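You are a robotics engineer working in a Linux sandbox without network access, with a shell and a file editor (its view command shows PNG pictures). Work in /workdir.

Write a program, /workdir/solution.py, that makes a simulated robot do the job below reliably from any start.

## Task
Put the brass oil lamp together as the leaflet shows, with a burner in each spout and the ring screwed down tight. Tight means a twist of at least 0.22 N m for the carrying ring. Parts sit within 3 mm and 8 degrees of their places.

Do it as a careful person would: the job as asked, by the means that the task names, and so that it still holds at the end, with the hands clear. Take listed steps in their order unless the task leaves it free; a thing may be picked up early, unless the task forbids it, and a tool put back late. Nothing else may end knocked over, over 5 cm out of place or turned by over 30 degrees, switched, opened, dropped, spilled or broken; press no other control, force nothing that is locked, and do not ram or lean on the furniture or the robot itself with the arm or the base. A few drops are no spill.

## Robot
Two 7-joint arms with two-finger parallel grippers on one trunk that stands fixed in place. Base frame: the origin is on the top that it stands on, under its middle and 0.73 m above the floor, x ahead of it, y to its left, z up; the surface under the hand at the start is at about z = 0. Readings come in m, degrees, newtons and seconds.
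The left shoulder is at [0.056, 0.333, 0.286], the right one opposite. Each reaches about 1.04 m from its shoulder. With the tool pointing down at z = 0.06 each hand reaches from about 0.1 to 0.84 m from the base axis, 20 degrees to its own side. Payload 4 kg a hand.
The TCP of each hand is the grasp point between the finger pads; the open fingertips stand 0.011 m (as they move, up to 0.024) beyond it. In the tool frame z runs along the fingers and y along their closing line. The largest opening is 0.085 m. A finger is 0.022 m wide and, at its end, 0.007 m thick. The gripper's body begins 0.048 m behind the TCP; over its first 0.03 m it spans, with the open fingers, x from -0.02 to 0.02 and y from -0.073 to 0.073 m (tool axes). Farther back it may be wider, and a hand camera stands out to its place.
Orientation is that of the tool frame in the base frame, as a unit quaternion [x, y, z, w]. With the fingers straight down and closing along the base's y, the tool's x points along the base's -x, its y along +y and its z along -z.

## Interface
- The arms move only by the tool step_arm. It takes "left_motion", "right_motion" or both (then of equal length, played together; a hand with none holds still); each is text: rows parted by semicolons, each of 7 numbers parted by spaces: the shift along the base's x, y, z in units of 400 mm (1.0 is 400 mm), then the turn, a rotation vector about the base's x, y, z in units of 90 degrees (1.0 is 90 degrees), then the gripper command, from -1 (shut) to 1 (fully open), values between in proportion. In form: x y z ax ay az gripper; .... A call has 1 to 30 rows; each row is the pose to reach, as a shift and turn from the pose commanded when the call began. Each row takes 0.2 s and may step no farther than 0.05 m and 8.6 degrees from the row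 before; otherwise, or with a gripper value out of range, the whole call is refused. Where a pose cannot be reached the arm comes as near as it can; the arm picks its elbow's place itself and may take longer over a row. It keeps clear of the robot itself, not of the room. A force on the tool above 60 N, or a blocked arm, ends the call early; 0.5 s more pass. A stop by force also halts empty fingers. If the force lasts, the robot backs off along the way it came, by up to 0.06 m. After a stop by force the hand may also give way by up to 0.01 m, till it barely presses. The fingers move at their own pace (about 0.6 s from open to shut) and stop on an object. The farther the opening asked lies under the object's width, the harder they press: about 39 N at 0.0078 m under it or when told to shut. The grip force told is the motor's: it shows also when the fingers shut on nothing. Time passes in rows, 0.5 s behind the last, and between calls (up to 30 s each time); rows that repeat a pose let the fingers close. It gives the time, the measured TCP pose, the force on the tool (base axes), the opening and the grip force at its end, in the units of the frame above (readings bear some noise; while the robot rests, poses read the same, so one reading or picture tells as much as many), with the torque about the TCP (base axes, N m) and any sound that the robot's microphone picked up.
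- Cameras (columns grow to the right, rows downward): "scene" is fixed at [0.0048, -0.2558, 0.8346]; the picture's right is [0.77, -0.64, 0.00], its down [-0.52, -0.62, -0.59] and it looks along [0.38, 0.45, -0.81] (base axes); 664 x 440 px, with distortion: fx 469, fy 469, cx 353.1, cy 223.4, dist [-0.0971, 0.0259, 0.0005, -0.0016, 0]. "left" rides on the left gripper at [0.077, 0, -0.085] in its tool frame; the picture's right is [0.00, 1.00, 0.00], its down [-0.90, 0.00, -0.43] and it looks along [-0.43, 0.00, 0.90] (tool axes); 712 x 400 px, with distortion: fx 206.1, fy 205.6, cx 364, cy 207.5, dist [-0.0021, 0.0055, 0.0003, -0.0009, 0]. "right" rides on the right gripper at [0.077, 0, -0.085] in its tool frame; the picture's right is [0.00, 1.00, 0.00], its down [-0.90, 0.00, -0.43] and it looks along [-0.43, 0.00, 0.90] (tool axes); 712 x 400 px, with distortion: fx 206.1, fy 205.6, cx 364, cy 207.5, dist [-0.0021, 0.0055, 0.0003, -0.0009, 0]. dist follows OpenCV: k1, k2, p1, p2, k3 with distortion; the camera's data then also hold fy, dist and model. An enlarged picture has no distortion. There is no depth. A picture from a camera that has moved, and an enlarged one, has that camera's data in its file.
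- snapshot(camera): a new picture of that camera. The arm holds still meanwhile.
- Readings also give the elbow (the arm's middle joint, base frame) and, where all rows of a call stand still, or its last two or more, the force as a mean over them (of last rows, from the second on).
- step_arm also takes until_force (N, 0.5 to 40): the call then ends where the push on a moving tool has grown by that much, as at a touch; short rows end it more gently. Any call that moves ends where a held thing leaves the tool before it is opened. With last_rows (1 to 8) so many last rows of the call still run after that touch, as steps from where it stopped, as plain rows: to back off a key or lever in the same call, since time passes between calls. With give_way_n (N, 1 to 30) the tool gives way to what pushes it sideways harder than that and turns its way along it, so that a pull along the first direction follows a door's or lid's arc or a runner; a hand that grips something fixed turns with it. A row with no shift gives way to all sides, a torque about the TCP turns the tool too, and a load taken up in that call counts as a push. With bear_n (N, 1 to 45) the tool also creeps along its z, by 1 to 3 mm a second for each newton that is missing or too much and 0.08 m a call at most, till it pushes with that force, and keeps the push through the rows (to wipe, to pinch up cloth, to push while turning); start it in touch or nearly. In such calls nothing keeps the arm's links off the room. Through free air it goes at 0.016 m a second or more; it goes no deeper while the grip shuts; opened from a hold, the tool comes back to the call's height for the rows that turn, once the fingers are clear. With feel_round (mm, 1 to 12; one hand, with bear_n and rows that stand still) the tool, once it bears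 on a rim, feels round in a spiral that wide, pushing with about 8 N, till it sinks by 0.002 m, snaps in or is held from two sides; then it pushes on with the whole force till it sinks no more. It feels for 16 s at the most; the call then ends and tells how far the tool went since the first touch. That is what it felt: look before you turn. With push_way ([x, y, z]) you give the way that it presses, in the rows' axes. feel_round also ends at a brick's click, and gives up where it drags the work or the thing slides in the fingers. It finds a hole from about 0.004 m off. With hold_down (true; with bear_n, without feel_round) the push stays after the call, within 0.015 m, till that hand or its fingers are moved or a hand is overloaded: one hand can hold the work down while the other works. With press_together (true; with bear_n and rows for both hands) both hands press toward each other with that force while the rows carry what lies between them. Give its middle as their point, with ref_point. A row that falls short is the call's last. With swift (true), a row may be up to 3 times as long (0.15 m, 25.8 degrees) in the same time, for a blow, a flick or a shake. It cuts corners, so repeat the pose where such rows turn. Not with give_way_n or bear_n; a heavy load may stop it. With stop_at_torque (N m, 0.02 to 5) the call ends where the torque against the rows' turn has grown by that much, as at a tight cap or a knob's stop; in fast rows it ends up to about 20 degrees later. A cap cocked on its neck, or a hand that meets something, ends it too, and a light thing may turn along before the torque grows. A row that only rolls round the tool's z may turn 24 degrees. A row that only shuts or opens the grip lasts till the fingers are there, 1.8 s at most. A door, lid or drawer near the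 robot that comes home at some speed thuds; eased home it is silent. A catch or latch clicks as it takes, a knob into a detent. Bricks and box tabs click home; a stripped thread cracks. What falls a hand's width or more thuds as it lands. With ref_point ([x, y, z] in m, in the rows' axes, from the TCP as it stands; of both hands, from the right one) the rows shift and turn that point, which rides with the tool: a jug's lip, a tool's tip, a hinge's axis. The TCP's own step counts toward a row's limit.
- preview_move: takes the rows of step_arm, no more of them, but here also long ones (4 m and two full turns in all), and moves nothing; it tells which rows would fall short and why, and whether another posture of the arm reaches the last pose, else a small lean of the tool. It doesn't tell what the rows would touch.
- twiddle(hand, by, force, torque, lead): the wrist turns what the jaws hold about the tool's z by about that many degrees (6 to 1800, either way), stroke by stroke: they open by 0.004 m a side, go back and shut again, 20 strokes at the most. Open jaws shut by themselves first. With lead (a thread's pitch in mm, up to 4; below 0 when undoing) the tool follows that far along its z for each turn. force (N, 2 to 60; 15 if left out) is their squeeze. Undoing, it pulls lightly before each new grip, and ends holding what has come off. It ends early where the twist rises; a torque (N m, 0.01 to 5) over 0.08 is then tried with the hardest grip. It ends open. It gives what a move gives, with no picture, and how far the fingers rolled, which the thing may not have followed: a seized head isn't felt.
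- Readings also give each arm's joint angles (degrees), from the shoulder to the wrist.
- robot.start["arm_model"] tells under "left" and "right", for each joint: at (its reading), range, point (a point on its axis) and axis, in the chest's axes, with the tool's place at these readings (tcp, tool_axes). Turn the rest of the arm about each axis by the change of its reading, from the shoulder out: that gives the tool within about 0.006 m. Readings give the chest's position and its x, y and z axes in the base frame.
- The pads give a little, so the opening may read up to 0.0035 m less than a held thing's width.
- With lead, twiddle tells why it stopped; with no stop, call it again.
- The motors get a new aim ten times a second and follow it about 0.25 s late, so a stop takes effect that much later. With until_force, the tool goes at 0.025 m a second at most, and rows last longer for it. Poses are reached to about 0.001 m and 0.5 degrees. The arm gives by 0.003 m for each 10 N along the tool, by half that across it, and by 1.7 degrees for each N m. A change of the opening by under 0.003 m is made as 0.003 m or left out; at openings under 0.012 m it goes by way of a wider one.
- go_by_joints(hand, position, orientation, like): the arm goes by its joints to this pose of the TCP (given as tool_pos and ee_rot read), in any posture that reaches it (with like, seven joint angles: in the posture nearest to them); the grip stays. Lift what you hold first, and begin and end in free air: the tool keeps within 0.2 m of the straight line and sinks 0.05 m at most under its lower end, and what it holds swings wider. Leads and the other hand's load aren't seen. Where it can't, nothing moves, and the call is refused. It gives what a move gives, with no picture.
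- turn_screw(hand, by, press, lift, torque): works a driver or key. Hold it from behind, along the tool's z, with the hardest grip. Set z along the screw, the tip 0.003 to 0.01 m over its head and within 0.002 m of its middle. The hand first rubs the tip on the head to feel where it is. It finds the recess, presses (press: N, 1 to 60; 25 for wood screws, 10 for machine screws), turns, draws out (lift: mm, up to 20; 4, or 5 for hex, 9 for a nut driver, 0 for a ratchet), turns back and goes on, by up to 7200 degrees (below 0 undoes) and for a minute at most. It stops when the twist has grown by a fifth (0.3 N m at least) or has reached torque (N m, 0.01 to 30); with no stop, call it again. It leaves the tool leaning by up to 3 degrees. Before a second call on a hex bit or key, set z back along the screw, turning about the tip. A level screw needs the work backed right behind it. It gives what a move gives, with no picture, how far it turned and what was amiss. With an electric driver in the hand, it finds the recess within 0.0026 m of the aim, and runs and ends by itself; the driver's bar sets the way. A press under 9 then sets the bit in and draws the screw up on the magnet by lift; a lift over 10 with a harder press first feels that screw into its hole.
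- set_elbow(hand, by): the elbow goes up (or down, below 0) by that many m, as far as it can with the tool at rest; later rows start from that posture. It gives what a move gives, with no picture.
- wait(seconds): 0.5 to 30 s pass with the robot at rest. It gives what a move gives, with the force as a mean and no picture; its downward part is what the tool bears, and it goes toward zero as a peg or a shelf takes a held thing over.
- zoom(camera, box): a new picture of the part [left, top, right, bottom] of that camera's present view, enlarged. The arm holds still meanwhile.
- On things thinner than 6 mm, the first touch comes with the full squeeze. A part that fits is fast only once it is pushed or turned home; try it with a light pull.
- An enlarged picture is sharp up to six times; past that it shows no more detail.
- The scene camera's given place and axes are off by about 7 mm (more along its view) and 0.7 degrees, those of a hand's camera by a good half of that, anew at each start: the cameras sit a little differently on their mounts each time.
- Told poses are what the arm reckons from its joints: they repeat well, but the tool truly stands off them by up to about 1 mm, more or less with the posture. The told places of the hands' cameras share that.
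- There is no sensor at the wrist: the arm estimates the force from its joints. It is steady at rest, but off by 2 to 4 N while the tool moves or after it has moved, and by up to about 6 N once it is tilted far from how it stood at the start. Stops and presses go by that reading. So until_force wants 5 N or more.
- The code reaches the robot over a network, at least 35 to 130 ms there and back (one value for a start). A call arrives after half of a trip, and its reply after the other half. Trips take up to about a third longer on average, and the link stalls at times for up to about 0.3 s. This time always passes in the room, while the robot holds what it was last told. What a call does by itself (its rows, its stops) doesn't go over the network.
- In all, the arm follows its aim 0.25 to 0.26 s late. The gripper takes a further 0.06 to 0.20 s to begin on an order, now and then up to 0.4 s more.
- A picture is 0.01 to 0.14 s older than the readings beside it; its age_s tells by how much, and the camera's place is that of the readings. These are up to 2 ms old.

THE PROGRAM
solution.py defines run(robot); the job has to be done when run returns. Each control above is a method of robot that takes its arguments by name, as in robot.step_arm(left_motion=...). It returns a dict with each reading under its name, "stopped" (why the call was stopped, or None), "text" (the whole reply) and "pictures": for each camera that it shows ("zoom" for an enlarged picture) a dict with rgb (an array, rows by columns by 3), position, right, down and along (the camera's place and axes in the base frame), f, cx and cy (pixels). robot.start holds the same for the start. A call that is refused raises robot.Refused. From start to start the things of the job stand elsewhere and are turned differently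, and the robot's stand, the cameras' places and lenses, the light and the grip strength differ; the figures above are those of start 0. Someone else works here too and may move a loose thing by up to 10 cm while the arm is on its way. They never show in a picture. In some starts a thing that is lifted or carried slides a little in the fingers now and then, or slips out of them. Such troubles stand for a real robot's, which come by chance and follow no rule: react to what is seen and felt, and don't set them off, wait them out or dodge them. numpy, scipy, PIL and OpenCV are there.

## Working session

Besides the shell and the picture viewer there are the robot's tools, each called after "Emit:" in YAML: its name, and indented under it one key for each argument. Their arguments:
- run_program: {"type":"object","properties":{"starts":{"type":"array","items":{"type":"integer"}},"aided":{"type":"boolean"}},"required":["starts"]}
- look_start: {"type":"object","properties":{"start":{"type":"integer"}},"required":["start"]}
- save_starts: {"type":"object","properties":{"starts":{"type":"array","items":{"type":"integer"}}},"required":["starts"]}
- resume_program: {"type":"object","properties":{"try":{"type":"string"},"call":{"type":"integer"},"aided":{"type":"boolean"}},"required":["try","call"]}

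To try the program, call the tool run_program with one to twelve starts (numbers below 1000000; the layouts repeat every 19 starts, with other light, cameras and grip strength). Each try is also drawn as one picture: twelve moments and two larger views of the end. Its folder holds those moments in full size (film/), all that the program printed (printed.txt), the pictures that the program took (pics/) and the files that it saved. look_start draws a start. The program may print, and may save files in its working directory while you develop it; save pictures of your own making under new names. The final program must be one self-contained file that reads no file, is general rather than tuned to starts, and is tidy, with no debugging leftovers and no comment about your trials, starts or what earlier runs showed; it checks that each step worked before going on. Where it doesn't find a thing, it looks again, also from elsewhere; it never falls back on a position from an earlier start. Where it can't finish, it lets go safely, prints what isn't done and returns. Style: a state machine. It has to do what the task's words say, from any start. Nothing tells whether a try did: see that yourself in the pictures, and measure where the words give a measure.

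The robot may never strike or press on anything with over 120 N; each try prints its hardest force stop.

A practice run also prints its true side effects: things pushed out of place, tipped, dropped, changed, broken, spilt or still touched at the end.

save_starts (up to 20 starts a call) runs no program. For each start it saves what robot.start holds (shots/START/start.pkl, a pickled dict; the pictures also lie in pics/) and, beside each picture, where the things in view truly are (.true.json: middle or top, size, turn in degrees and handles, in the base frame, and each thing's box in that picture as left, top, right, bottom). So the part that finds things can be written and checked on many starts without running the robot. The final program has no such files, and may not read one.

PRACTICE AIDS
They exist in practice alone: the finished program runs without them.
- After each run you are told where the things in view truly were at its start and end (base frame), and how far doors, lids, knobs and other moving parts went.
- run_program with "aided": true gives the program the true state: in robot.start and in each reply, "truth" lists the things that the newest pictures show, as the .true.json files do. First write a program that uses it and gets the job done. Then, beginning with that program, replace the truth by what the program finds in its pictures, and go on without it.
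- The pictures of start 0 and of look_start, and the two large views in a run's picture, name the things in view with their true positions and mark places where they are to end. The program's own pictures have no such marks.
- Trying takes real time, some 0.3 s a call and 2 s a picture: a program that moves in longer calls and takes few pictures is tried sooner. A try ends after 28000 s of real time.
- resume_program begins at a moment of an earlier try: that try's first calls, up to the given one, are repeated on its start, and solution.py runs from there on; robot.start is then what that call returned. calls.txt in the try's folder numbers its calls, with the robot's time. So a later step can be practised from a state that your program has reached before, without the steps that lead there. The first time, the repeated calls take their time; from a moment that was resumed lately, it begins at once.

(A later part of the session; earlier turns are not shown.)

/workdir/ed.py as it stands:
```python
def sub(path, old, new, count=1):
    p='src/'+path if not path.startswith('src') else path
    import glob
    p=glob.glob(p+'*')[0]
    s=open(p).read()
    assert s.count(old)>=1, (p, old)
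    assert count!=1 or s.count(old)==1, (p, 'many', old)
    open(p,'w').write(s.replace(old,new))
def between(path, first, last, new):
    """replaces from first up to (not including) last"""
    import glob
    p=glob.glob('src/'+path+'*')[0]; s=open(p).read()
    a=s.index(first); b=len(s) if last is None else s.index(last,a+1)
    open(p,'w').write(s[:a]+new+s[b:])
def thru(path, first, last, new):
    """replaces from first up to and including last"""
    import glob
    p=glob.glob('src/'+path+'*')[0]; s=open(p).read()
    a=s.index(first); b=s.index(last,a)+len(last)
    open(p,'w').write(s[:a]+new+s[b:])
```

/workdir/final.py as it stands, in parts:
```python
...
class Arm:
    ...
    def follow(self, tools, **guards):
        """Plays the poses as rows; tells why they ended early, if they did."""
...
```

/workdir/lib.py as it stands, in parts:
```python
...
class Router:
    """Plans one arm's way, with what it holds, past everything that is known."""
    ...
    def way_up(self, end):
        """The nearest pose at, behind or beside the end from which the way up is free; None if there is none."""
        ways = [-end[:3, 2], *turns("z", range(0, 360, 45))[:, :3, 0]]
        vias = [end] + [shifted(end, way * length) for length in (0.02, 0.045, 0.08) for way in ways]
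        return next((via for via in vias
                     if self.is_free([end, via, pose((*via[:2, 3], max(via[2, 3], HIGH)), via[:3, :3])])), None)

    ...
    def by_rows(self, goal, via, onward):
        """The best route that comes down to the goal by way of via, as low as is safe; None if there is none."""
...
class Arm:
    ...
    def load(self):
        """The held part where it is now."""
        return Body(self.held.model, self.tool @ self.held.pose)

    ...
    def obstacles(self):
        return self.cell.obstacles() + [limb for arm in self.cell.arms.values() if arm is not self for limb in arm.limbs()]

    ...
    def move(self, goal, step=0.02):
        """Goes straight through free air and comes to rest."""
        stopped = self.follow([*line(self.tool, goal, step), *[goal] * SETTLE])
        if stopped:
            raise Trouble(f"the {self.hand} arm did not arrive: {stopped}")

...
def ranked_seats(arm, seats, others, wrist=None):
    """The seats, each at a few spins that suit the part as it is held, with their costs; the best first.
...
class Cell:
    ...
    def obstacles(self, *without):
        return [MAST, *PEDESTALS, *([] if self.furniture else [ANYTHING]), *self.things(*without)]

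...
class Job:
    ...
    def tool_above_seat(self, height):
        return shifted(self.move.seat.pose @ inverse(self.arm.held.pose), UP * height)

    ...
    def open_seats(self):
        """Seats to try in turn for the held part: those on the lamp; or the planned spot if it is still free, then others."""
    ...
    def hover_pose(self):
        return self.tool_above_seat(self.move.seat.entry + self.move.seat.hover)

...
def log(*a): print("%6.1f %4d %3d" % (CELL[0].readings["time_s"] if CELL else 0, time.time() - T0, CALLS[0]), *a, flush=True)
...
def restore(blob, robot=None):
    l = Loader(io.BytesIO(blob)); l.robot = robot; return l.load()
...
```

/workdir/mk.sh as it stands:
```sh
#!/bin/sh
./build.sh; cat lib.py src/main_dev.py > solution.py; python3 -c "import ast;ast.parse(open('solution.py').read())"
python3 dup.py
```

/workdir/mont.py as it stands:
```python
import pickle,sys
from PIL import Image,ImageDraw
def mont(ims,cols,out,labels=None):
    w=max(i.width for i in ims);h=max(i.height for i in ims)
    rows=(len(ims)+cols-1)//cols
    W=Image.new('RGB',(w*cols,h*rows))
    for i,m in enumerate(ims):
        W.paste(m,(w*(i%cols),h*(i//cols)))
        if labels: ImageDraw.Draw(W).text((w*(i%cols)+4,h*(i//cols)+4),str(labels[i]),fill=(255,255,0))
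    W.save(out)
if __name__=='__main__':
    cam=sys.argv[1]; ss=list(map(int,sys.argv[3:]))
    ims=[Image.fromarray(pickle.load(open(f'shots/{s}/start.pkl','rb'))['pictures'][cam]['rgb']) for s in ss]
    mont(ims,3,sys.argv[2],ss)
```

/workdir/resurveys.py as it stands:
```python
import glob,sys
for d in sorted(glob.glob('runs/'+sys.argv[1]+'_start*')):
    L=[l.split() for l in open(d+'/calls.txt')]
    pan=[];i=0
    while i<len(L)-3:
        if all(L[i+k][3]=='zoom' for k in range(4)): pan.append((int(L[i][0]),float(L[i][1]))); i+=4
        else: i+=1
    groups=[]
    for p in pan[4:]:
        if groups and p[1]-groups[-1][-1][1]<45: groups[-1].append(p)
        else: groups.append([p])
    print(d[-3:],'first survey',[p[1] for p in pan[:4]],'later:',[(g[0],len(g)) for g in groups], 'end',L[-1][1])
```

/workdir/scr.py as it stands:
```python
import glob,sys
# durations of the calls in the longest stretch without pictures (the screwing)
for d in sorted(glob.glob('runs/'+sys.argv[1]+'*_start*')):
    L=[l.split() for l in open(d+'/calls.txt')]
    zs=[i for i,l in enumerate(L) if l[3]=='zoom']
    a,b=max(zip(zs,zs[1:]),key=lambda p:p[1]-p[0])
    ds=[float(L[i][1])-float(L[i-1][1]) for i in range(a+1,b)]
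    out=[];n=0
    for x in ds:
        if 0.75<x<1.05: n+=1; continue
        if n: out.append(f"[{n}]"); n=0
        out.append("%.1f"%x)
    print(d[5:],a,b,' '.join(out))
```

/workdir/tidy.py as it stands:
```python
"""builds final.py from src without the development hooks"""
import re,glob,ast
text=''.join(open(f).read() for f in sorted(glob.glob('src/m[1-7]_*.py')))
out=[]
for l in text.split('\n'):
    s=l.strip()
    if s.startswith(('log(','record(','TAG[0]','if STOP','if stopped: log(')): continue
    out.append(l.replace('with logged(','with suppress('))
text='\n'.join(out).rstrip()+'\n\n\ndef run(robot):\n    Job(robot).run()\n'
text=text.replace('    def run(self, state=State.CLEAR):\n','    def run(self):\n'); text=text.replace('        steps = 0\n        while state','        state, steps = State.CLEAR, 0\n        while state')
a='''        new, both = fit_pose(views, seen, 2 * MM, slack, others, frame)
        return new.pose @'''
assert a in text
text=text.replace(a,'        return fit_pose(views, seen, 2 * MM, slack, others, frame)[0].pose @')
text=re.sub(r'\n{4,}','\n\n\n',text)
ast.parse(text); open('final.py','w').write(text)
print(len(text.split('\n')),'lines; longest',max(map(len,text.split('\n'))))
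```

```bash
cd /workdir; sed -n '4,26p' runs/057_start116/log.txt | cut -c1-400 | grep -v "^left\|chest\|elbow\|joint"; grep -E "press|turned|stopped" runs/057_start116/log.txt | cut -c1-160
```

```text
 [ 0.    0.    0.    1.  ]] -5.9 time_s: 1307.7
right_tool_pos: [0.3484, -0.067, 0.269]
right_ee_rot: [0.896, 0.443, -0.001, 0.002]
right_contact_force: [2.1, 0.4, -1.7]
right_mean force: [1.05, -0.45, 3.18]
right_ft_torque: [0.0, 0.16, -0.02]
right_width: 0.0076
right_gripper_force: 21.3
stopped in row 3 (right hand): the held thing left the tool; the commanded pose is now the measured one stopped in row 3 (right hand): the held thing left the tool; the commanded pose is now the measured one
stopped in row 3 (right hand): the held thing left the tool; the commanded pose is now the measured one stopped in row 3 (right hand): the held thing left the t
1310.7 1842   0    press None 268.9 [-2.3 -4.6 14.8] 20.2
1311.7 1847   0    turned 3  total 1383 z 268.9 wrist -3 [-2.1 -6.2 14.3] [0.07 0.28 0.02] 0.0076
1312.6 1852   0    turned 3  total 1386 z 268.9 wrist -0 [-1.6 -5.6 15.2] [-0.13  0.43  0.1 ] 0.0076
1313.6 1856   0    turned 3  total 1389 z 268.8 wrist 3 [-3.  -4.9 14.9] [-0.16  0.26  0.08] 0.0076
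1314.5 1860   0    turned 3  total 1392 z 268.8 wrist 5 [-3.6 -4.7 14.9] [-0.24  0.19  0.18] 0.0076
1315.4 1864   0    turned 3  total 1395 z 268.8 wrist 8 [-1.  -5.8 16.3] [-0.09  0.53  0.24] 0.0076
1316.4 1869   0    turned 3  total 1398 z 268.8 wrist 11 [-1.9 -4.8 15.1] [-0.2   0.22  0.24] 0.0076
1317.3 1873   0    turned 3  total 1401 z 268.8 wrist 14 [-1.2 -4.6 14.7] [-0.14  0.42  0.21] 0.0076
1318.2 1877   0    turned 3  total 1404 z 268.8 wrist 17 [-3.2 -3.9 13.9] [-0.04  0.2   0.26] 0.0076
1319.2 1880   0    turned 3  total 1407 z 268.7 wrist 20 [-0.8 -3.2 14.4] [-0.06  0.44  0.22] 0.0076
1320.1 1884   0    turned 3  total 1410 z 268.7 wrist 22 [-1.9 -5.7 14.8] [0.29 0.1  0.09] 0.0076
1321.1 1888   0    turned 3  total 1413 z 268.7 wrist 25 [-3.1 -3.6 14.9] [0.04 0.03 0.03] 0.0076
1322.0 1892   0    turned 3  total 1416 z 268.7 wrist 28 [-0.4 -2.6 15.7] [-0.06  0.54  0.05] 0.0076
1323.0 1896   0    turned 3  total 1419 z 268.7 wrist 31 [-0.3 -2.3 14.4] [-0.13  0.66  0.13] 0.0076
1323.9 1900   0    turned 3  total 1422 z 268.7 wrist 34 [-1.7 -4.  14.1] [0.11 0.27 0.16] 0.0076
1324.8 1903   0    turned 3  total 1425 z 268.6 wrist 37 [ 0.2 -3.8 14.1] [0.07 0.41 0.2 ] 0.0076
1325.8 1907   0    turned 3  total 1428 z 268.6 wrist 40 [-1.  -4.5 11.2] [0.19 0.28 0.2 ] 0.0076
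1326.7 1911   0    turned 3  total 1431 z 268.6 wrist 43 [ 0.7 -2.  11.5] [-0.09  0.36  0.23] 0.0076
1327.6 1914   0    turned 3  total 1434 z 268.6 wrist 46 [ 0.9 -2.3 12.3] [-0.04  0.41  0.28] 0.0076
1328.6 1916   0    turned 3  total 1437 z 268.6 wrist 48 [ 0.6 -1.7 10. ] [-0.14  0.39  0.26] 0.0076
1329.5 1919   0    turned 3  total 1439 z 268.6 wrist 51 [ 1.1 -2.6 12.2] [-0.06  0.52  0.26] 0.0076
1330.5 1922   0    turned 3  total 1442 z 268.6 wrist 54 [-0.8 -4.9 12.4] [0.22 0.16 0.26] 0.0076
1331.4 1925   0    turned 3  total 1446 z 268.5 wrist 57 [ 0.2 -3.7 11.7] [0.19 0.22 0.15] 0.0079
1332.3 1928   0    turned 3  total 1449 z 268.4 wrist 60 [ 1.2 -2.3 12.4] [-0.06  0.53  0.32] 0.0079
1333.3 1931   0    turned 3  total 1451 z 268.4 wrist 62 [ 1.5 -3.7 10.4] [0.05 0.57 0.4 ] 0.0079
1334.2 1934   0    turned 3  total 1454 z 268.4 wrist 65 [ 1.6 -4.3 13.1] [0.04 0.5  0.37] 0.0079
1335.1 1937   0    turned 3  total 1457 z 268.3 wrist 68 [ 0.7 -4.8 12.7] [0.09 0.44 0.42] 0.0079
1336.1 1939   0    turned 3  total 1460 z 268.3 wrist 70 [-1.1 -2.8 11.8] [-0.17  0.17  0.5 ] 0.0083
1337.0 1942   0    turned 3  total 1463 z 268.3 wrist 73 [-0.1 -2.6 11.3] [-0.09  0.34  0.62] 0.0086
1338.0 1945   0    turned 3  total 1466 z 268.2 wrist 76 [ 0.4 -3.3 12.2] [-0.04  0.35  0.67] 0.0094
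```

```bash
cd /workdir && cat > slips2.py <<'EOF'
import glob,re
for d in sorted(glob.glob('runs/0[345]*_start*')):
    if int(d[5:8])<34: continue
    try: L=open(d+'/log.txt').read().split('\n')
    except: continue
    name=w=state=None
    for i,l in enumerate(L):
        m=re.search(r' plan (\w+)',l)
        if m: name=m.group(1)
        m=re.search(r' shut ([\d.]+) ([\d.]+)',l)
        if m: w=m.group(1); g=m.group(2)
        m=re.search(r'== (\w+)',l)
        if m: state=m.group(1)
        if 'left the tool' in l and 'stopped:' in l:
            b=re.findall(r'\[([^\]]*)\]',l)
            print(d[5:].replace('_start','/'),state,name,'held',w,g,'now',l.split(']')[-1],'z',b[0].split()[2] if b else '', 'row',re.findall(r'row (\d+)',l)[:1], 'TROUBLE' in L[i+1])
EOF
python3 slips2.py
```

```text
034/0 INSERT burner held 0.0336 38.3 now  0.0 z 33.98 row ['5'] True
034/9 AIM dome held 0.0221 32.7 now  0.0 z 198.69 row ['5'] True
034/9 AIM dome held 0.0235 32.1 now  0.0 z 200.29 row ['6'] True
037/34 SURVEY dome held 0.0221 24.8 now  0.0 z 403.98 row ['8'] True
037/35 PICK font held 0.0504 36.6 now  0.0092 z 84.16 row ['9'] True
038/19 AIM ring held 0.008 33.9 now  0.0 z 367.45 row ['1'] True
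038/20 PICK ring held 0.0076 31.3 now  0.0 z 94.12 row ['9'] True
038/23 AIM burner held 0.0156 39.8 now  0.0 z 145.78 row ['4'] True
038/23 AIM burner held 0.0156 39.6 now  0.0 z 188.97 row ['6'] True
039/47 AIM burner held 0.0153 24.3 now  0.0 z 302.74 row ['3'] True
039/47 AIM dome held 0.0231 23.9 now  0.0 z 178.34 row ['4'] True
040/39 AIM burner held 0.0152 42.2 now  0.0 z 255.59 row ['8'] True
040/39 AIM burner held 0.0155 41.9 now  0.0 z 50.76 row ['9'] True
040/40 AIM dome held 0.023 33.5 now  0.0 z 235.87 row ['7'] True
040/44 PICK burner held 0.0152 21.2 now  0.0 z 61.13 row ['7'] True
040/44 AIM burner held 0.0152 20.8 now  0.0 z 304.82 row ['25'] True
040/44 AIM ring held 0.0077 20.5 now  0.0 z 199.62 row ['5'] True
040/55 AIM font held 0.0505 24.0 now  0.0188 z 224.82 row ['7'] True
042/61 AIM burner held 0.015 20.2 now  0.0 z 169.56 row ['5'] True
042/61 PICK dome held 0.0234 20.0 now  0.0 z 90.61 row ['8'] True
043/68 AIM font held 0.05 19.4 now  0.0 z 173.45 row ['5'] True
048/82 SCREW ring held 0.008 20.5 now  0.0076 z 272.32 row ['4'] False
048/82 SCREW ring held 0.008 20.5 now  0.0076 z 270.22 row ['3'] False
048/85 PICK burner held 0.0155 42.1 now  0.0 z 50.85 row ['8'] True
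048/85 AIM dome held 0.0224 42.0 now  0.0 z 167.65 row ['4'] True
049/94 PICK dome held 0.0223 42.6 now  0.0 z 90.4 row ['9'] True
050/101 AIM burner held 0.0152 37.1 now  0.0 z 194.44 row ['6'] True
050/96 PICK shade held 0.0248 29.4 now  0.0 z 62.33 row ['7'] True
050/99 AIM ring held 0.0208 44.9 now  0.0 z 159.4 row ['4'] True
050/99 PICK ring held 0.0441 44.4 now  0.008 z 74.8 row ['7'] True
053/109 PICK ring held 0.0439 35.7 now  0.0158 z 64.24 row ['9'] True
```

```bash
cd /workdir && for r in 034_start0 034_start9 037_start34 037_start35 038_start19 038_start20 038_start23 039_start47 040_start39 040_start40 040_start44 040_start55 042_start61 043_start68 048_start85 049_start94 050_start101 050_start96 050_start99 053_start109; do echo $r $(grep -h "^end\|CRASH" runs/$r/printed.txt | cut -c1-210); done
```

```text
034_start0 end t=1377 mounted=8 tight=True troubles=['release: the burner does not sit right', 'plan: no way to grip the burner', 'plan: no way to grip the burner', 'insert: a part slipped out of the right hand', 'screw:
034_start9 end t=1206 mounted=5 tight=False troubles=['insert: the font stuck above its seat', 'release: the burner does not sit right', 'aim: a part slipped out of the left hand', 'insert: the dome stuck above its seat',
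037_start34 end t=915 mounted=5 tight=False troubles=['aim: the foot is not where it was', 'aim: the foot is not where it was', 'survey: a part slipped out of the left hand', 'choose: no dome is to be seen', 'choose: no do
037_start35 end t=1159 mounted=8 tight=True troubles=['pick: a part slipped out of the left hand']
038_start19 end t=1313 mounted=8 tight=True troubles=['aim: the font is not where it was', 'aim: a part slipped out of the right hand']
038_start20 end t=1041 mounted=8 tight=True troubles=['pick: a part slipped out of the right hand']
038_start23 end t=1303 mounted=7 tight=False troubles=['choose: the burner is not where it was', 'aim: a part slipped out of the right hand', 'aim: a part slipped out of the left hand', 'set_down: the ring had to be put do
039_start47 end t=1248 mounted=8 tight=True troubles=['aim: a part slipped out of the left hand', 'aim: a part slipped out of the left hand']
040_start39 end t=1410 mounted=8 tight=True troubles=['aim: a part slipped out of the right hand', 'aim: a part slipped out of the left hand', 'pick: the dome did not sit well in the fingers']
040_start40 end t=1276 mounted=8 tight=True troubles=['aim: a part slipped out of the left hand']
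040_start44 end t=1574 mounted=8 tight=True troubles=['pick: a part slipped out of the left hand', 'aim: a part slipped out of the right hand', 'aim: a part slipped out of the right hand', 'check: a burner is not on the la
040_start55 end t=1224 mounted=8 tight=True troubles=['aim: a part slipped out of the left hand']
042_start61 end t=1791 mounted=8 tight=True troubles=['aim: a part slipped out of the right hand', 'pick: a part slipped out of the left hand']
043_start68 end t=1250 mounted=8 tight=True troubles=['aim: a part slipped out of the left hand', 'set_down: the ring had to be put down', 'pick: the ring is not where it was']
048_start85 end t=1369 mounted=8 tight=True troubles=['pick: the burner is not where it was', 'pick: a part slipped out of the right hand', 'aim: a part slipped out of the left hand']
049_start94 end t=1359 mounted=8 tight=True troubles=['pick: the dome is not where it was', 'pick: a part slipped out of the left hand']
050_start101 end t=1272 mounted=8 tight=True troubles=['aim: a part slipped out of the left hand']
050_start96 end t=1258 mounted=8 tight=True troubles=['pick: a part slipped out of the right hand']
050_start99 end t=1234 mounted=8 tight=True troubles=['aim: a part slipped out of the right hand', 'pick: a part slipped out of the right hand']
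053_start109 end t=1205 mounted=8 tight=True troubles=['pick: a part slipped out of the right hand']
```

```bash
cd /workdir && export PYTHONPATH=$PYTHONPATH:/workdir && head -30 dev.py && cat > heights.py <<'EOF'
import lib,pickle,glob,sys,numpy as np
from lib import *
import __main__
for k in dir(lib): setattr(__main__,k,getattr(lib,k))
lib.log=lambda *a:None
for d in sorted(glob.glob('runs/049_start9*')+glob.glob('runs/050_start*')+glob.glob('runs/053_start*')):
    try: Ms=pickle.load(open(d+'/marks.pkl','rb'))
    except Exception as e: print(d,e); continue
    out=[]
    for (call,state),(blob,t,r) in Ms.items():
        if state!='AIM': continue
        job=restore(blob); job.cell.readings=r
        if job.tries or not job.holding: continue
        arm=job.arm
        seats=next(job.open_seats())
        rs=ranked_seats(arm,seats,job.cell.obstacles(),-130 if job.screwing else None)
        job.move.seat=rs[0][0]
        res=[]
        for shun in ((True,False) if not job.onto_lamp else (True,)):
            R=Router(arm)
            if not shun: R.shunned=[]
            goal=job.hover_pose(); via=R.way_up(goal)
            route=R.by_rows(goal,via,[job.tool_above_seat(0)]) if via is not None else None
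            if route is None: res.append('none'); continue
            zs=np.array([(T@arm.held.pose)[2,3] for T in route.across+route.down])
            res.append("%d/%d%s"%(zs.max()*100,len(zs),'*' if route.strain>5 else ''))
        out.append(job.part.model.name[0]+('' if job.onto_lamp else 'T')+':'+'>'.join(res))
    print(d[5:],' '.join(out),flush=True)
EOF
timeout 550 python3 heights.py
```

```text
from lib import *
import pickle
from PIL import Image
from mont import mont
np.set_printoptions(precision=2,suppress=True,linewidth=170)
def load(run):
    V=pickle.load(open(f"runs/{run}/views.pkl","rb"))
    for v in V:
        if v["rgb"].ndim<3: v["rgb"]=cv2.imdecode(v["rgb"],1)
    return V
def draw(view,bodies,z=1,others=()):
    im=cv2.resize(view.rgb.astype('u1'),None,fx=z,fy=z,interpolation=cv2.INTER_CUBIC)
    for b in bodies:
        e=visible_edges(view,b,[o for o in [*bodies,*others] if o is not b])
        for p,o in zip(e[1],e[3]): cv2.circle(im,tuple(np.round(((p+0.5)*z-0.5)*16).astype(int)),12,(255,0,0) if o else (0,80,255),-1,cv2.LINE_AA,4)
    return Image.fromarray(im)
NAMES={'lamp foot':'foot','lamp font':'font','wick burner':'burner','font dome':'dome','shade holder':'shade','carrying ring':'ring'}
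def truth_of(v,key,near=None):
    c=[t for t in v['truth'] if NAMES.get(t['name'])==key]
    if near is not None: c.sort(key=lambda t:np.linalg.norm(np.array(t['centre'])-near))
    return c[0]
def guess(model,t,views,reach=4*MM,verbose=False):
    """pose from truth (centre,tilt) by trying tilt directions"""
    best=None
    for az in (range(0,360,20) if t['tilt']>3 else [0]):
      for spin in ([0] if model.folds==0 else range(0,360//model.folds,30) if t['tilt']>3 else [t['yaw']]):
        T=turn('z',az)@turn('y',t['tilt'])@turn('z',spin);T[:3,3]=np.array(t['centre'])-T[:3,:3]@model.middle
        b=Body(model,T);pts=carry(T,model.sparse);s=0
        for v in views:
            p=v.project(pts);ok=v.shows(p);p=p[ok].astype(int);s+=cv2.GaussianBlur(v.masks['brass'],(0,0),5)[p[:,1],p[:,0]].sum()
049_start90 f:24/18 b:23/21 b:24/24 b:23/17 b:24/21 d:25/21 s:24/21 rT:4/4>4/4 rT:4/17>4/17 rT:4/29>4/29 r:24/33
049_start91 f:24/18 b:23/27 b:31/30 b:23/25 b:23/25* d:27/37 s:24/23 rT:none>none r:24/41
049_start92 f:24/17 b:24/32 b:24/17 b:24/23 b:24/15 d:24/18 s:24/17 rT:4/8>4/8 r:28/45
049_start93 f:24/21 b:28/34 b:23/22 b:24/23 b:24/27 d:24/21 s:25/20 rT:4/4>4/4 rT:5/15>5/15 rT:4/15>4/15 r:24/41
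049_start94 f:24/18 b:23/25 b:24/23 b:24/15 b:23/27 d:24/20 s:24/18 rT:34/55*>34/55* rT:5/25>5/25 r:24/41
050_start100 f:24/25 b:24/21 b:24/25 b:24/17 b:24/21 d:24/19 s:24/22 rT:29/37*>29/37* rT:5/20>5/20 r:24/33
050_start101 f:24/17 bT:27/26>7/10 b:24/23* b:23/26 b:23/16 b:23/25 b:28/33 d:24/21 s:24/23 rT:14/27>6/21 rT:4/25>4/25 r:24/33
050_start102 f:24/18 b:23/39 b:23/30 b:23/27 b:23/15 d:26/31 s:24/18 rT:23/30>6/18 rT:8/17>8/17 r:24/41
050_start95 f:24/23 b:24/18 b:24/16 b:24/18 b:24/24 d:24/19 s:24/17 rT:4/6>4/6 rT:4/20>4/20 r:28/32
050_start96 f:24/20 b:23/21 b:24/24 b:23/23 b:23/17 d:24/21 s:24/23 rT:22/28>6/20 r:28/37
050_start97 f:24/16 bT:none>none b:36/48 b:28/28 b:23/27 b:24/23 d:24/18 s:24/19 rT:26/36>10/23 r:28/37
050_start98 f:24/29 b:24/22 b:25/37 b:23/19 b:24/25 d:27/36 s:24/18 rT:16/36>4/25 r:24/33
050_start99 f:24/25 b:24/17 b:24/19 b:24/31 b:23/21 d:24/17 s:31/35* rT:22/33>6/18 rT:24/50>16/43 r:28/29
053_start107 f:24/17 b:27/30 b:23/23 b:23/29 b:23/18 d:24/16 s:24/24 rT:15/40>15/40 rT:9/24>9/24 r:28/37
053_start109 f:24/18 b:24/20 b:24/27 b:24/16 b:23/26 d:25/21 s:24/21 rT:3/5>3/5 rT:4/16>4/16 rT:5/25>5/25 r:24/33
053_start110 f:24/18 b:31/31 b:23/32 b:23/32 b:23/17 d:27/33 s:24/23 rT:41/61*>41/61* r:24/41
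053_start113 f:24/18 b:23/24 b:24/23 b:24/22 b:24/23 d:24/18 s:24/18 rT:30/60*>18/40 rT:5/25>5/25 r:24/41
```

```bash
cd /workdir && export PYTHONPATH=$PYTHONPATH:/workdir && ./mk.sh && python3 tidy.py && python3 unused.py; diff final_2.py final.py; cp final.py solution.py; cp final.py final_3.py; rm -rf src_final3; cp -r src src_final3; md5sum solution.py; grep -n "log(\|print(\|open(\|TAG\|STOP" solution.py; head -50 solution.py; tail -12 solution.py
```

```text
2401 lines; longest 128
def clear; def choose; def pick; def release; def take_ring; def screw; def tighten; def recover; def set_down; def give_up; 
local press_on_ring {'stopped'}
undefined set()
1842c1842,1843
< FREE_TURN, MOST_TURN = 1380, 2900
---
> FREE_TURN, MOST_TURN = 1380, 2300
> LEAST_PRESS = 7.0
2276c2277
<         return -20 < self.ring_turned - FREE_TURN < 200
---
>         return self.ring_turned > FREE_TURN - 20
2279,2283c2280,2281
<         """One quick stroke; the first is short, and the last ends before the ring is home.
< 
<         Pressing on the ring keeps the foot from turning along.
<         """
<         arm, free = self.arm, FREE_TURN - self.ring_turned
---
>         """One quick stroke; the first is short, and the last ends before the ring is home."""
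>         arm = self.arm
2290c2288
<         most = 70 if not self.ring_turned else free if 0 < free < 200 else 200
---
>         most = min(FREE_TURN - self.ring_turned, 200) if self.ring_turned else 70
2295a2294,2306
>     @property
>     def pressing(self):
>         return self.arm.reading("contact_force")[2] > LEAST_PRESS
> 
>     def press_on_ring(self):
>         """Keeps the foot from turning along.  Weak fingers press less, as they would slide down the ring."""
>         arm = self.arm
>         for _ in range(4):
>             stopped = arm.follow([arm.tool] * 8, bear_n=float(np.clip(0.7 * arm.reading("gripper_force"), 13, 19)))
>             if self.pressing:
>                 return
>         raise Trouble("the hand cannot press on the ring")
> 
2304c2315
<         arm.follow([arm.tool] * 8, bear_n=19)
---
>         self.press_on_ring()
2306a2318,2319
>             if not self.pressing:
>                 self.press_on_ring()
c9ecc2e573fd92feb1abda2aa7348a91  solution.py
360:    r, g, b = np.moveaxis(np.log(cv2.GaussianBlur(rgb.astype(np.float32), (0, 0), 0.8) + 6), -1, 0)
2393:        print("Not done: " + "; ".join(self.faults() or ["the last check"]) + ".")
2395:            print(f"The last trouble was in {self.troubles[-1]}.")
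"""Assembles the brass oil lamp: font, four burners, dome, shade holder, carrying ring.

Every part has a small solid model.  The models are matched to enlarged pictures of the hand
cameras to find the parts, and they serve to plan grips and paths that touch nothing else.
The job itself is the state machine at the end of this file.
"""
from contextlib import suppress
from dataclasses import dataclass, replace
from enum import Enum, auto
from functools import cache

import cv2
import numpy as np
from scipy import ndimage
from scipy.spatial.transform import Rotation

MM = 0.001
UP = np.array([0.0, 0.0, 1.0])
HANDS = ("left", "right")


# ---------------------------------------------------------------- poses

def pose(place=(0, 0, 0), axes=None):
    out = np.eye(4)
    out[:3, 3] = place
    if axes is not None:
        out[:3, :3] = axes
    return out


def turn(axis, degrees):
    """Pose that turns about 'x', 'y' or 'z'."""
    return pose(axes=Rotation.from_euler(axis, degrees, degrees=True).as_matrix())


def turns(axis, degrees):
    """Like turn, for many angles."""
    out = np.tile(np.eye(4), (len(degrees), 1, 1))
    out[:, :3, :3] = Rotation.from_euler(axis, np.reshape(degrees, (-1, 1)), degrees=True).as_matrix()
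    return out


def twist(step):
    """Pose of a small step: three shifts, then a rotation vector."""
    return pose(step[:3], Rotation.from_rotvec(step[3:]).as_matrix())


def step_of(frame):
    return np.r_[frame[:3, 3], Rotation.from_matrix(frame[:3, :3]).as_rotvec()]
        steps = [self.draw_back] * bool(self.cell.active) + [self.put_down] * self.holding + [self.cell.park_both]
        for step in steps:
            with suppress(*self.mishaps):
                step()
        print("Not done: " + "; ".join(self.faults() or ["the last check"]) + ".")
        if self.troubles:
            print(f"The last trouble was in {self.troubles[-1]}.")
        return State.DONE


def run(robot):
    Job(robot).run()
```

```bash
cd /workdir && export PYTHONPATH=$PYTHONPATH:/workdir && python3 - <<'EOF'
from ed import sub
sub('m7','            stopped = arm.follow([arm.tool] * 8, bear_n','            arm.follow([arm.tool] * 8, bear_n')
sub('m7','log("   press", stopped, ','log("   press", ')
EOF
./mk.sh && python3 tidy.py && python3 unused.py; cp final.py solution.py; cp final.py final_3.py; rm -rf src_final3; cp -r src src_final3; md5sum solution.py; sed -n 2270,2340p solution.py
```

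```text
2401 lines; longest 128
def clear; def choose; def pick; def release; def take_ring; def screw; def tighten; def recover; def set_down; def give_up; 
undefined set()
0d53862903da4dc29bf7af22b20ad724  solution.py
        self.ring_turned += turned
        sunk = min(PITCH * turned / 360, self.cell.height_over_seat(ring))
        ring.pose = shifted(ring.pose, -UP * sunk) @ turn("z", -turned)
        return stopped

    @property
    def nearly_home(self):
        return self.ring_turned > FREE_TURN - 20

    def screw(self):
        """One quick stroke; the first is short, and the last ends before the ring is home."""
        arm = self.arm
        if self.ring_turned > MOST_TURN:
            raise Trouble("the ring does not draw down")
        if self.ring_turned or arm.wrist > 60:
            self.regrip_ring()
        if self.nearly_home:
            return State.TIGHTEN
        most = min(FREE_TURN - self.ring_turned, 200) if self.ring_turned else 70
        if self.turn_ring(min(max(130 - arm.wrist, 30), most), 7, bear_n=12, stop_at_torque=0.3):
            return State.TIGHTEN
        self.twists.append(arm.reading("ft_torque")[2])
        return State.SCREW

    @property
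    def pressing(self):
        return self.arm.reading("contact_force")[2] > LEAST_PRESS

    def press_on_ring(self):
        """Keeps the foot from turning along.  Weak fingers press less, as they would slide down the ring."""
        arm = self.arm
        for _ in range(4):
            arm.follow([arm.tool] * 8, bear_n=float(np.clip(0.7 * arm.reading("gripper_force"), 13, 19)))
            if self.pressing:
                return
        raise Trouble("the hand cannot press on the ring")

    def tighten(self):
        """Goes on in small steps, so that the ring comes home gently.

        The twist is read at rest after each step.  It has to stand well above what is asked twice in a row,
        as its readings are rough; less far above where the ring also pries the fingers apart.
        """
        arm, twists = self.arm, []
        self.squeeze(26)
        self.press_on_ring()
        pried = arm.width + 1.2 * MM
        while arm.wrist < 160 and len(twists) < 100:
            if not self.pressing:
                self.press_on_ring()
            if self.turn_ring(3, 2) not in (None, FELL_SHORT):
                raise Trouble("the ring cannot be turned any farther")
            twists.append(arm.reading("ft_torque")[2])
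            rise = np.subtract(twists[-2:], np.median((self.twists + twists[:-5])[-25:]))
            if len(twists) > 1 and min(rise) > TIGHT + (0.03 if arm.width > pried else 0.12):
                arm.set_opening(RING_OPENING)
                arm.back_out(0.07)
                self.tight = True
                return State.CHECK
            if len(twists) > 8 and max(rise) < 0.15 and not self.nearly_home:
                break
        self.twists += twists[:-5]
        return State.SCREW

    def check(self):
        cell = self.cell
        cell.read_lamp(cell.active)
        if self.faults():
            raise Trouble("; ".join(self.faults()))
        cell.park_both()
        return State.DONE
```

Emit:
run_program:
  starts: [122,123,124,125,126,127]

```text
start 122: the program ran to its end; ended at 1171 s after 575 calls; force stops 0; side effects: none; picture: runs/058_start122/film.png
truly, at the start (base frame, m): lamp foot middle [0.379, -0.13, 0.111], turned 112.0 degrees; lamp font middle [0.296, 0.099, 0.039], turned -127.0 degrees; wick burner middle [0.285, -0.308, 0.023], turned -90.0 degrees; wick burner middle [0.173, -0.368, 0.017], turned 58.0 degrees; wick burner middle [0.281, -0.259, 0.008], turned 1.0 degrees; wick burner middle [0.343, -0.524, 0.017], turned 140.0 degrees; font dome middle [0.502, 0.118, 0.036], turned -119.0 degrees; shade holder middle [0.486, -0.472, 0.022], turned -133.0 degrees; carrying ring middle [0.309, -0.364, 0.024], turned 111.0 degrees; burner board middle [0.385, -0.36, 0.013], turned -90.0 degrees; lamp leaflet middle [0.606, -0.15, 0.133], turned -90.0 degrees; pegged board middle [0.385, 0.06, 0.013], turned -90.0 degrees
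truly, at the end (base frame, m): lamp foot middle [0.379, -0.13, 0.111], turned 112.0 degrees; lamp font middle [0.379, -0.13, 0.123], turned -83.0 degrees; wick burner middle [0.387, -0.195, 0.141], turned -121.0 degrees; wick burner middle [0.313, -0.138, 0.141], turned -153.0 degrees; wick burner middle [0.369, -0.064, 0.141], turned -48.0 degrees; wick burner middle [0.444, -0.121, 0.141], turned -166.0 degrees; font dome middle [0.378, -0.13, 0.166], turned -164.0 degrees; shade holder middle [0.379, -0.129, 0.21], turned -172.0 degrees; carrying ring middle [0.379, -0.13, 0.241], turned -33.0 degrees

start 123: the program ran to its end; ended at 1122 s after 600 calls; force stops 0; side effects: none; picture: runs/058_start123/film.png
truly, at the start (base frame, m): lamp foot middle [0.319, 0.1, 0.111], turned -60.0 degrees; lamp font middle [0.269, 0.377, 0.039], turned 125.0 degrees; wick burner middle [0.231, -0.058, 0.023], turned -90.0 degrees; wick burner middle [0.15, -0.06, 0.017], turned -65.0 degrees; wick burner middle [0.312, 0.018, 0.008], turned -14.0 degrees; wick burner middle [0.321, -0.255, 0.017], turned 173.0 degrees; font dome middle [0.416, 0.31, 0.036], turned -90.0 degrees; shade holder middle [0.418, -0.205, 0.031], turned 38.0 degrees; carrying ring middle [0.374, -0.105, 0.024], turned -151.0 degrees; lamp leaflet middle [0.552, 0.1, 0.133], turned -90.0 degrees; pegged board middle [0.33, 0.31, 0.013], turned -90.0 degrees; burner board middle [0.331, -0.11, 0.013], turned -90.0 degrees
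truly, at the end (base frame, m): lamp foot middle [0.319, 0.1, 0.111], turned -60.0 degrees; lamp font middle [0.319, 0.1, 0.123], turned 6.0 degrees; wick burner middle [0.253, 0.094, 0.141], turned -86.0 degrees; wick burner middle [0.326, 0.035, 0.141], turned -31.0 degrees; wick burner middle [0.385, 0.107, 0.141], turned -109.0 degrees; wick burner middle [0.312, 0.166, 0.141], turned -170.0 degrees; font dome middle [0.32, 0.1, 0.166], turned -165.0 degrees; shade holder middle [0.32, 0.1, 0.21], turned 96.0 degrees; carrying ring middle [0.319, 0.1, 0.241], turned 176.0 degrees

start 124: the program ran to its end; ended at 1260 s after 652 calls; force stops 0; side effects: none; picture: runs/058_start124/film.png
truly, at the start (base frame, m): lamp foot middle [0.405, -0.082, 0.111], turned -88.0 degrees; lamp font middle [0.322, 0.132, 0.039], turned -32.0 degrees; wick burner middle [0.285, -0.208, 0.023], turned -90.0 degrees; wick burner middle [0.18, -0.307, 0.017], turned 128.0 degrees; wick burner middle [0.235, -0.185, 0.008], turned -89.0 degrees; wick burner middle [0.34, -0.26, 0.023], turned -90.0 degrees; font dome middle [0.521, 0.257, 0.028], turned -180.0 degrees; shade holder middle [0.445, -0.26, 0.04], turned -90.0 degrees; carrying ring middle [0.361, -0.349, 0.015], turned -106.0 degrees; lamp leaflet middle [0.606, -0.05, 0.133], turned -90.0 degrees; burner board middle [0.385, -0.26, 0.013], turned -90.0 degrees; pegged board middle [0.385, 0.16, 0.013], turned -90.0 degrees
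truly, at the end (base frame, m): lamp foot middle [0.405, -0.082, 0.111], turned -88.0 degrees; lamp font middle [0.405, -0.082, 0.123], turned -15.0 degrees; wick burner middle [0.342, -0.065, 0.141], turned -141.0 degrees; wick burner middle [0.388, -0.147, 0.141], turned 98.0 degrees; wick burner middle [0.469, -0.1, 0.141], turned 7.0 degrees; wick burner middle [0.422, -0.019, 0.141], turned -35.0 degrees; font dome middle [0.406, -0.082, 0.166], turned 117.0 degrees; shade holder middle [0.405, -0.082, 0.21], turned -106.0 degrees; carrying ring middle [0.405, -0.082, 0.241], turned -47.0 degrees

start 125: the program ran to its end; ended at 1136 s after 585 calls; force stops 0; side effects: none; picture: runs/058_start125/film.png
truly, at the start (base frame, m): lamp foot middle [0.404, 0.143, 0.111], turned -20.0 degrees; lamp font middle [0.297, 0.419, 0.039], turned 71.0 degrees; wick burner middle [0.251, 0.021, 0.017], turned 139.0 degrees; wick burner middle [0.185, -0.024, 0.017], turned -45.0 degrees; wick burner middle [0.32, 0.062, 0.008], turned -171.0 degrees; wick burner middle [0.3, -0.201, 0.017], turned 51.0 degrees; font dome middle [0.45, 0.319, 0.036], turned -23.0 degrees; shade holder middle [0.405, -0.035, 0.04], turned 79.0 degrees; carrying ring middle [0.435, -0.171, 0.008], turned -149.0 degrees; burner board middle [0.385, -0.06, 0.013], turned -90.0 degrees; pegged board middle [0.385, 0.36, 0.013], turned -90.0 degrees; lamp leaflet middle [0.606, 0.15, 0.133], turned -90.0 degrees
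truly, at the end (base frame, m): lamp foot middle [0.405, 0.144, 0.111], turned -20.0 degrees; lamp font middle [0.404, 0.144, 0.123], turned 66.0 degrees; wick burner middle [0.465, 0.117, 0.141], turned 170.0 degrees; wick burner middle [0.431, 0.204, 0.141], turned 40.0 degrees; wick burner middle [0.377, 0.084, 0.141], turned 51.0 degrees; wick burner middle [0.345, 0.171, 0.141], turned 43.0 degrees; font dome middle [0.405, 0.144, 0.166], turned -52.0 degrees; shade holder middle [0.405, 0.144, 0.21], turned 66.0 degrees; carrying ring middle [0.405, 0.144, 0.241], turned -12.0 degrees

start 126: the program ran to its end; ended at 1084 s after 558 calls; force stops 0; side effects: none; picture: runs/058_start126/film.png
truly, at the start (base frame, m): lamp foot middle [0.397, 0.125, 0.111], turned 12.0 degrees; lamp font middle [0.337, 0.358, 0.039], turned 108.0 degrees; wick burner middle [0.293, 0.003, 0.008], turned 12.0 degrees; wick burner middle [0.205, -0.174, 0.017], turned 19.0 degrees; wick burner middle [0.34, -0.058, 0.023], turned -90.0 degrees; wick burner middle [0.34, -0.11, 0.023], turned -90.0 degrees; font dome middle [0.47, 0.31, 0.036], turned -90.0 degrees; shade holder middle [0.419, -0.212, 0.029], turned -28.0 degrees; carrying ring middle [0.305, -0.248, 0.008], turned -40.0 degrees; lamp leaflet middle [0.606, 0.1, 0.133], turned -90.0 degrees; pegged board middle [0.385, 0.31, 0.013], turned -90.0 degrees; burner board middle [0.385, -0.11, 0.013], turned -90.0 degrees
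truly, at the end (base frame, m): lamp foot middle [0.397, 0.126, 0.111], turned 12.0 degrees; lamp font middle [0.396, 0.126, 0.123], turned 113.0 degrees; wick burner middle [0.456, 0.152, 0.141], turned -128.0 degrees; wick burner middle [0.422, 0.065, 0.141], turned -52.0 degrees; wick burner middle [0.371, 0.187, 0.141], turned -43.0 degrees; wick burner middle [0.335, 0.1, 0.141], turned -86.0 degrees; font dome middle [0.397, 0.126, 0.166], turned -130.0 degrees; shade holder middle [0.396, 0.126, 0.21], turned -157.0 degrees; carrying ring middle [0.397, 0.126, 0.241], turned 170.0 degrees

start 127: the program ran to its end; ended at 996 s after 537 calls; force stops 0; side effects: none; picture: runs/058_start127/film.png
truly, at the start (base frame, m): lamp foot middle [0.396, 0.146, 0.111], turned -40.0 degrees; lamp font middle [0.296, 0.385, 0.039], turned -28.0 degrees; wick burner middle [0.285, -0.008, 0.023], turned -90.0 degrees; wick burner middle [0.17, -0.117, 0.017], turned -65.0 degrees; wick burner middle [0.431, 0.028, 0.017], turned 91.0 degrees; wick burner middle [0.309, -0.173, 0.017], turned -93.0 degrees; font dome middle [0.456, 0.396, 0.036], turned 31.0 degrees; shade holder middle [0.422, -0.109, 0.04], turned 8.0 degrees; carrying ring middle [0.359, -0.183, 0.008], turned -137.0 degrees; lamp leaflet middle [0.606, 0.15, 0.133], turned -90.0 degrees; burner board middle [0.385, -0.06, 0.013], turned -90.0 degrees; pegged board middle [0.385, 0.36, 0.013], turned -90.0 degrees
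truly, at the end (base frame, m): lamp foot middle [0.396, 0.147, 0.111], turned -41.0 degrees; lamp font middle [0.396, 0.147, 0.123], turned -2.0 degrees; wick burner middle [0.398, 0.212, 0.141], turned -55.0 degrees; wick burner middle [0.463, 0.144, 0.141], turned -15.0 degrees; wick burner middle [0.394, 0.08, 0.141], turned 98.0 degrees; wick burner middle [0.33, 0.149, 0.141], turned -95.0 degrees; font dome middle [0.396, 0.147, 0.166], turned -12.0 degrees; shade holder middle [0.396, 0.147, 0.21], turned 88.0 degrees; carrying ring middle [0.396, 0.147, 0.241], turned -25.0 degrees
```

```bash
cd /workdir; python3 resurveys.py 058; cat runs/058_start*/printed.txt | head; python3 scr.py 058 | awk '{printf "%s ...", $1; for(i=NF-13;i<=NF;i++) printf " %s",$i; print ""}'
```

```text
122 first survey [19.6, 22.5, 66.5, 69.3] later: [] end 1170.8
123 first survey [24.6, 27.4, 68.3, 70.9] later: [] end 1122.4
124 first survey [20.9, 23.8, 67.7, 70.5] later: [((333, 642.4), 4)] end 1259.8
125 first survey [20.3, 22.8, 60.0, 62.5] later: [] end 1136.2
126 first survey [22.0, 24.8, 62.3, 65.1] later: [] end 1084.4
127 first survey [22.2, 25.3, 56.1, 59.0] later: [] end 995.7
058_start122 ... [1] 1.4 5.8 5.8 [1] 2.2 [4] 1.1 [9] 1.1 [12] 2.0 2.6 3.0
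058_start123 ... 6.0 0.7 1.4 1.8 3.1 2.0 0.7 1.4 1.8 2.3 [27] 1.7 2.6 2.9
058_start124 ... [1] 2.3 [5] 1.1 [7] 1.1 [5] 1.1 [7] 1.1 [2] 1.8 2.7 3.1
058_start125 ... 6.0 [1] 1.3 1.4 1.9 2.0 [1] 1.3 1.6 2.1 [27] 1.9 2.6 2.6
058_start126 ... 2.0 2.0 [1] 1.4 1.8 2.2 [15] 1.5 [6] 1.1 [4] 2.0 2.6 3.2
058_start127 ... [1] 2.2 [1] 1.1 [12] 1.1 [10] 1.1 [1] 1.1 [2] 1.8 2.6 2.3
```

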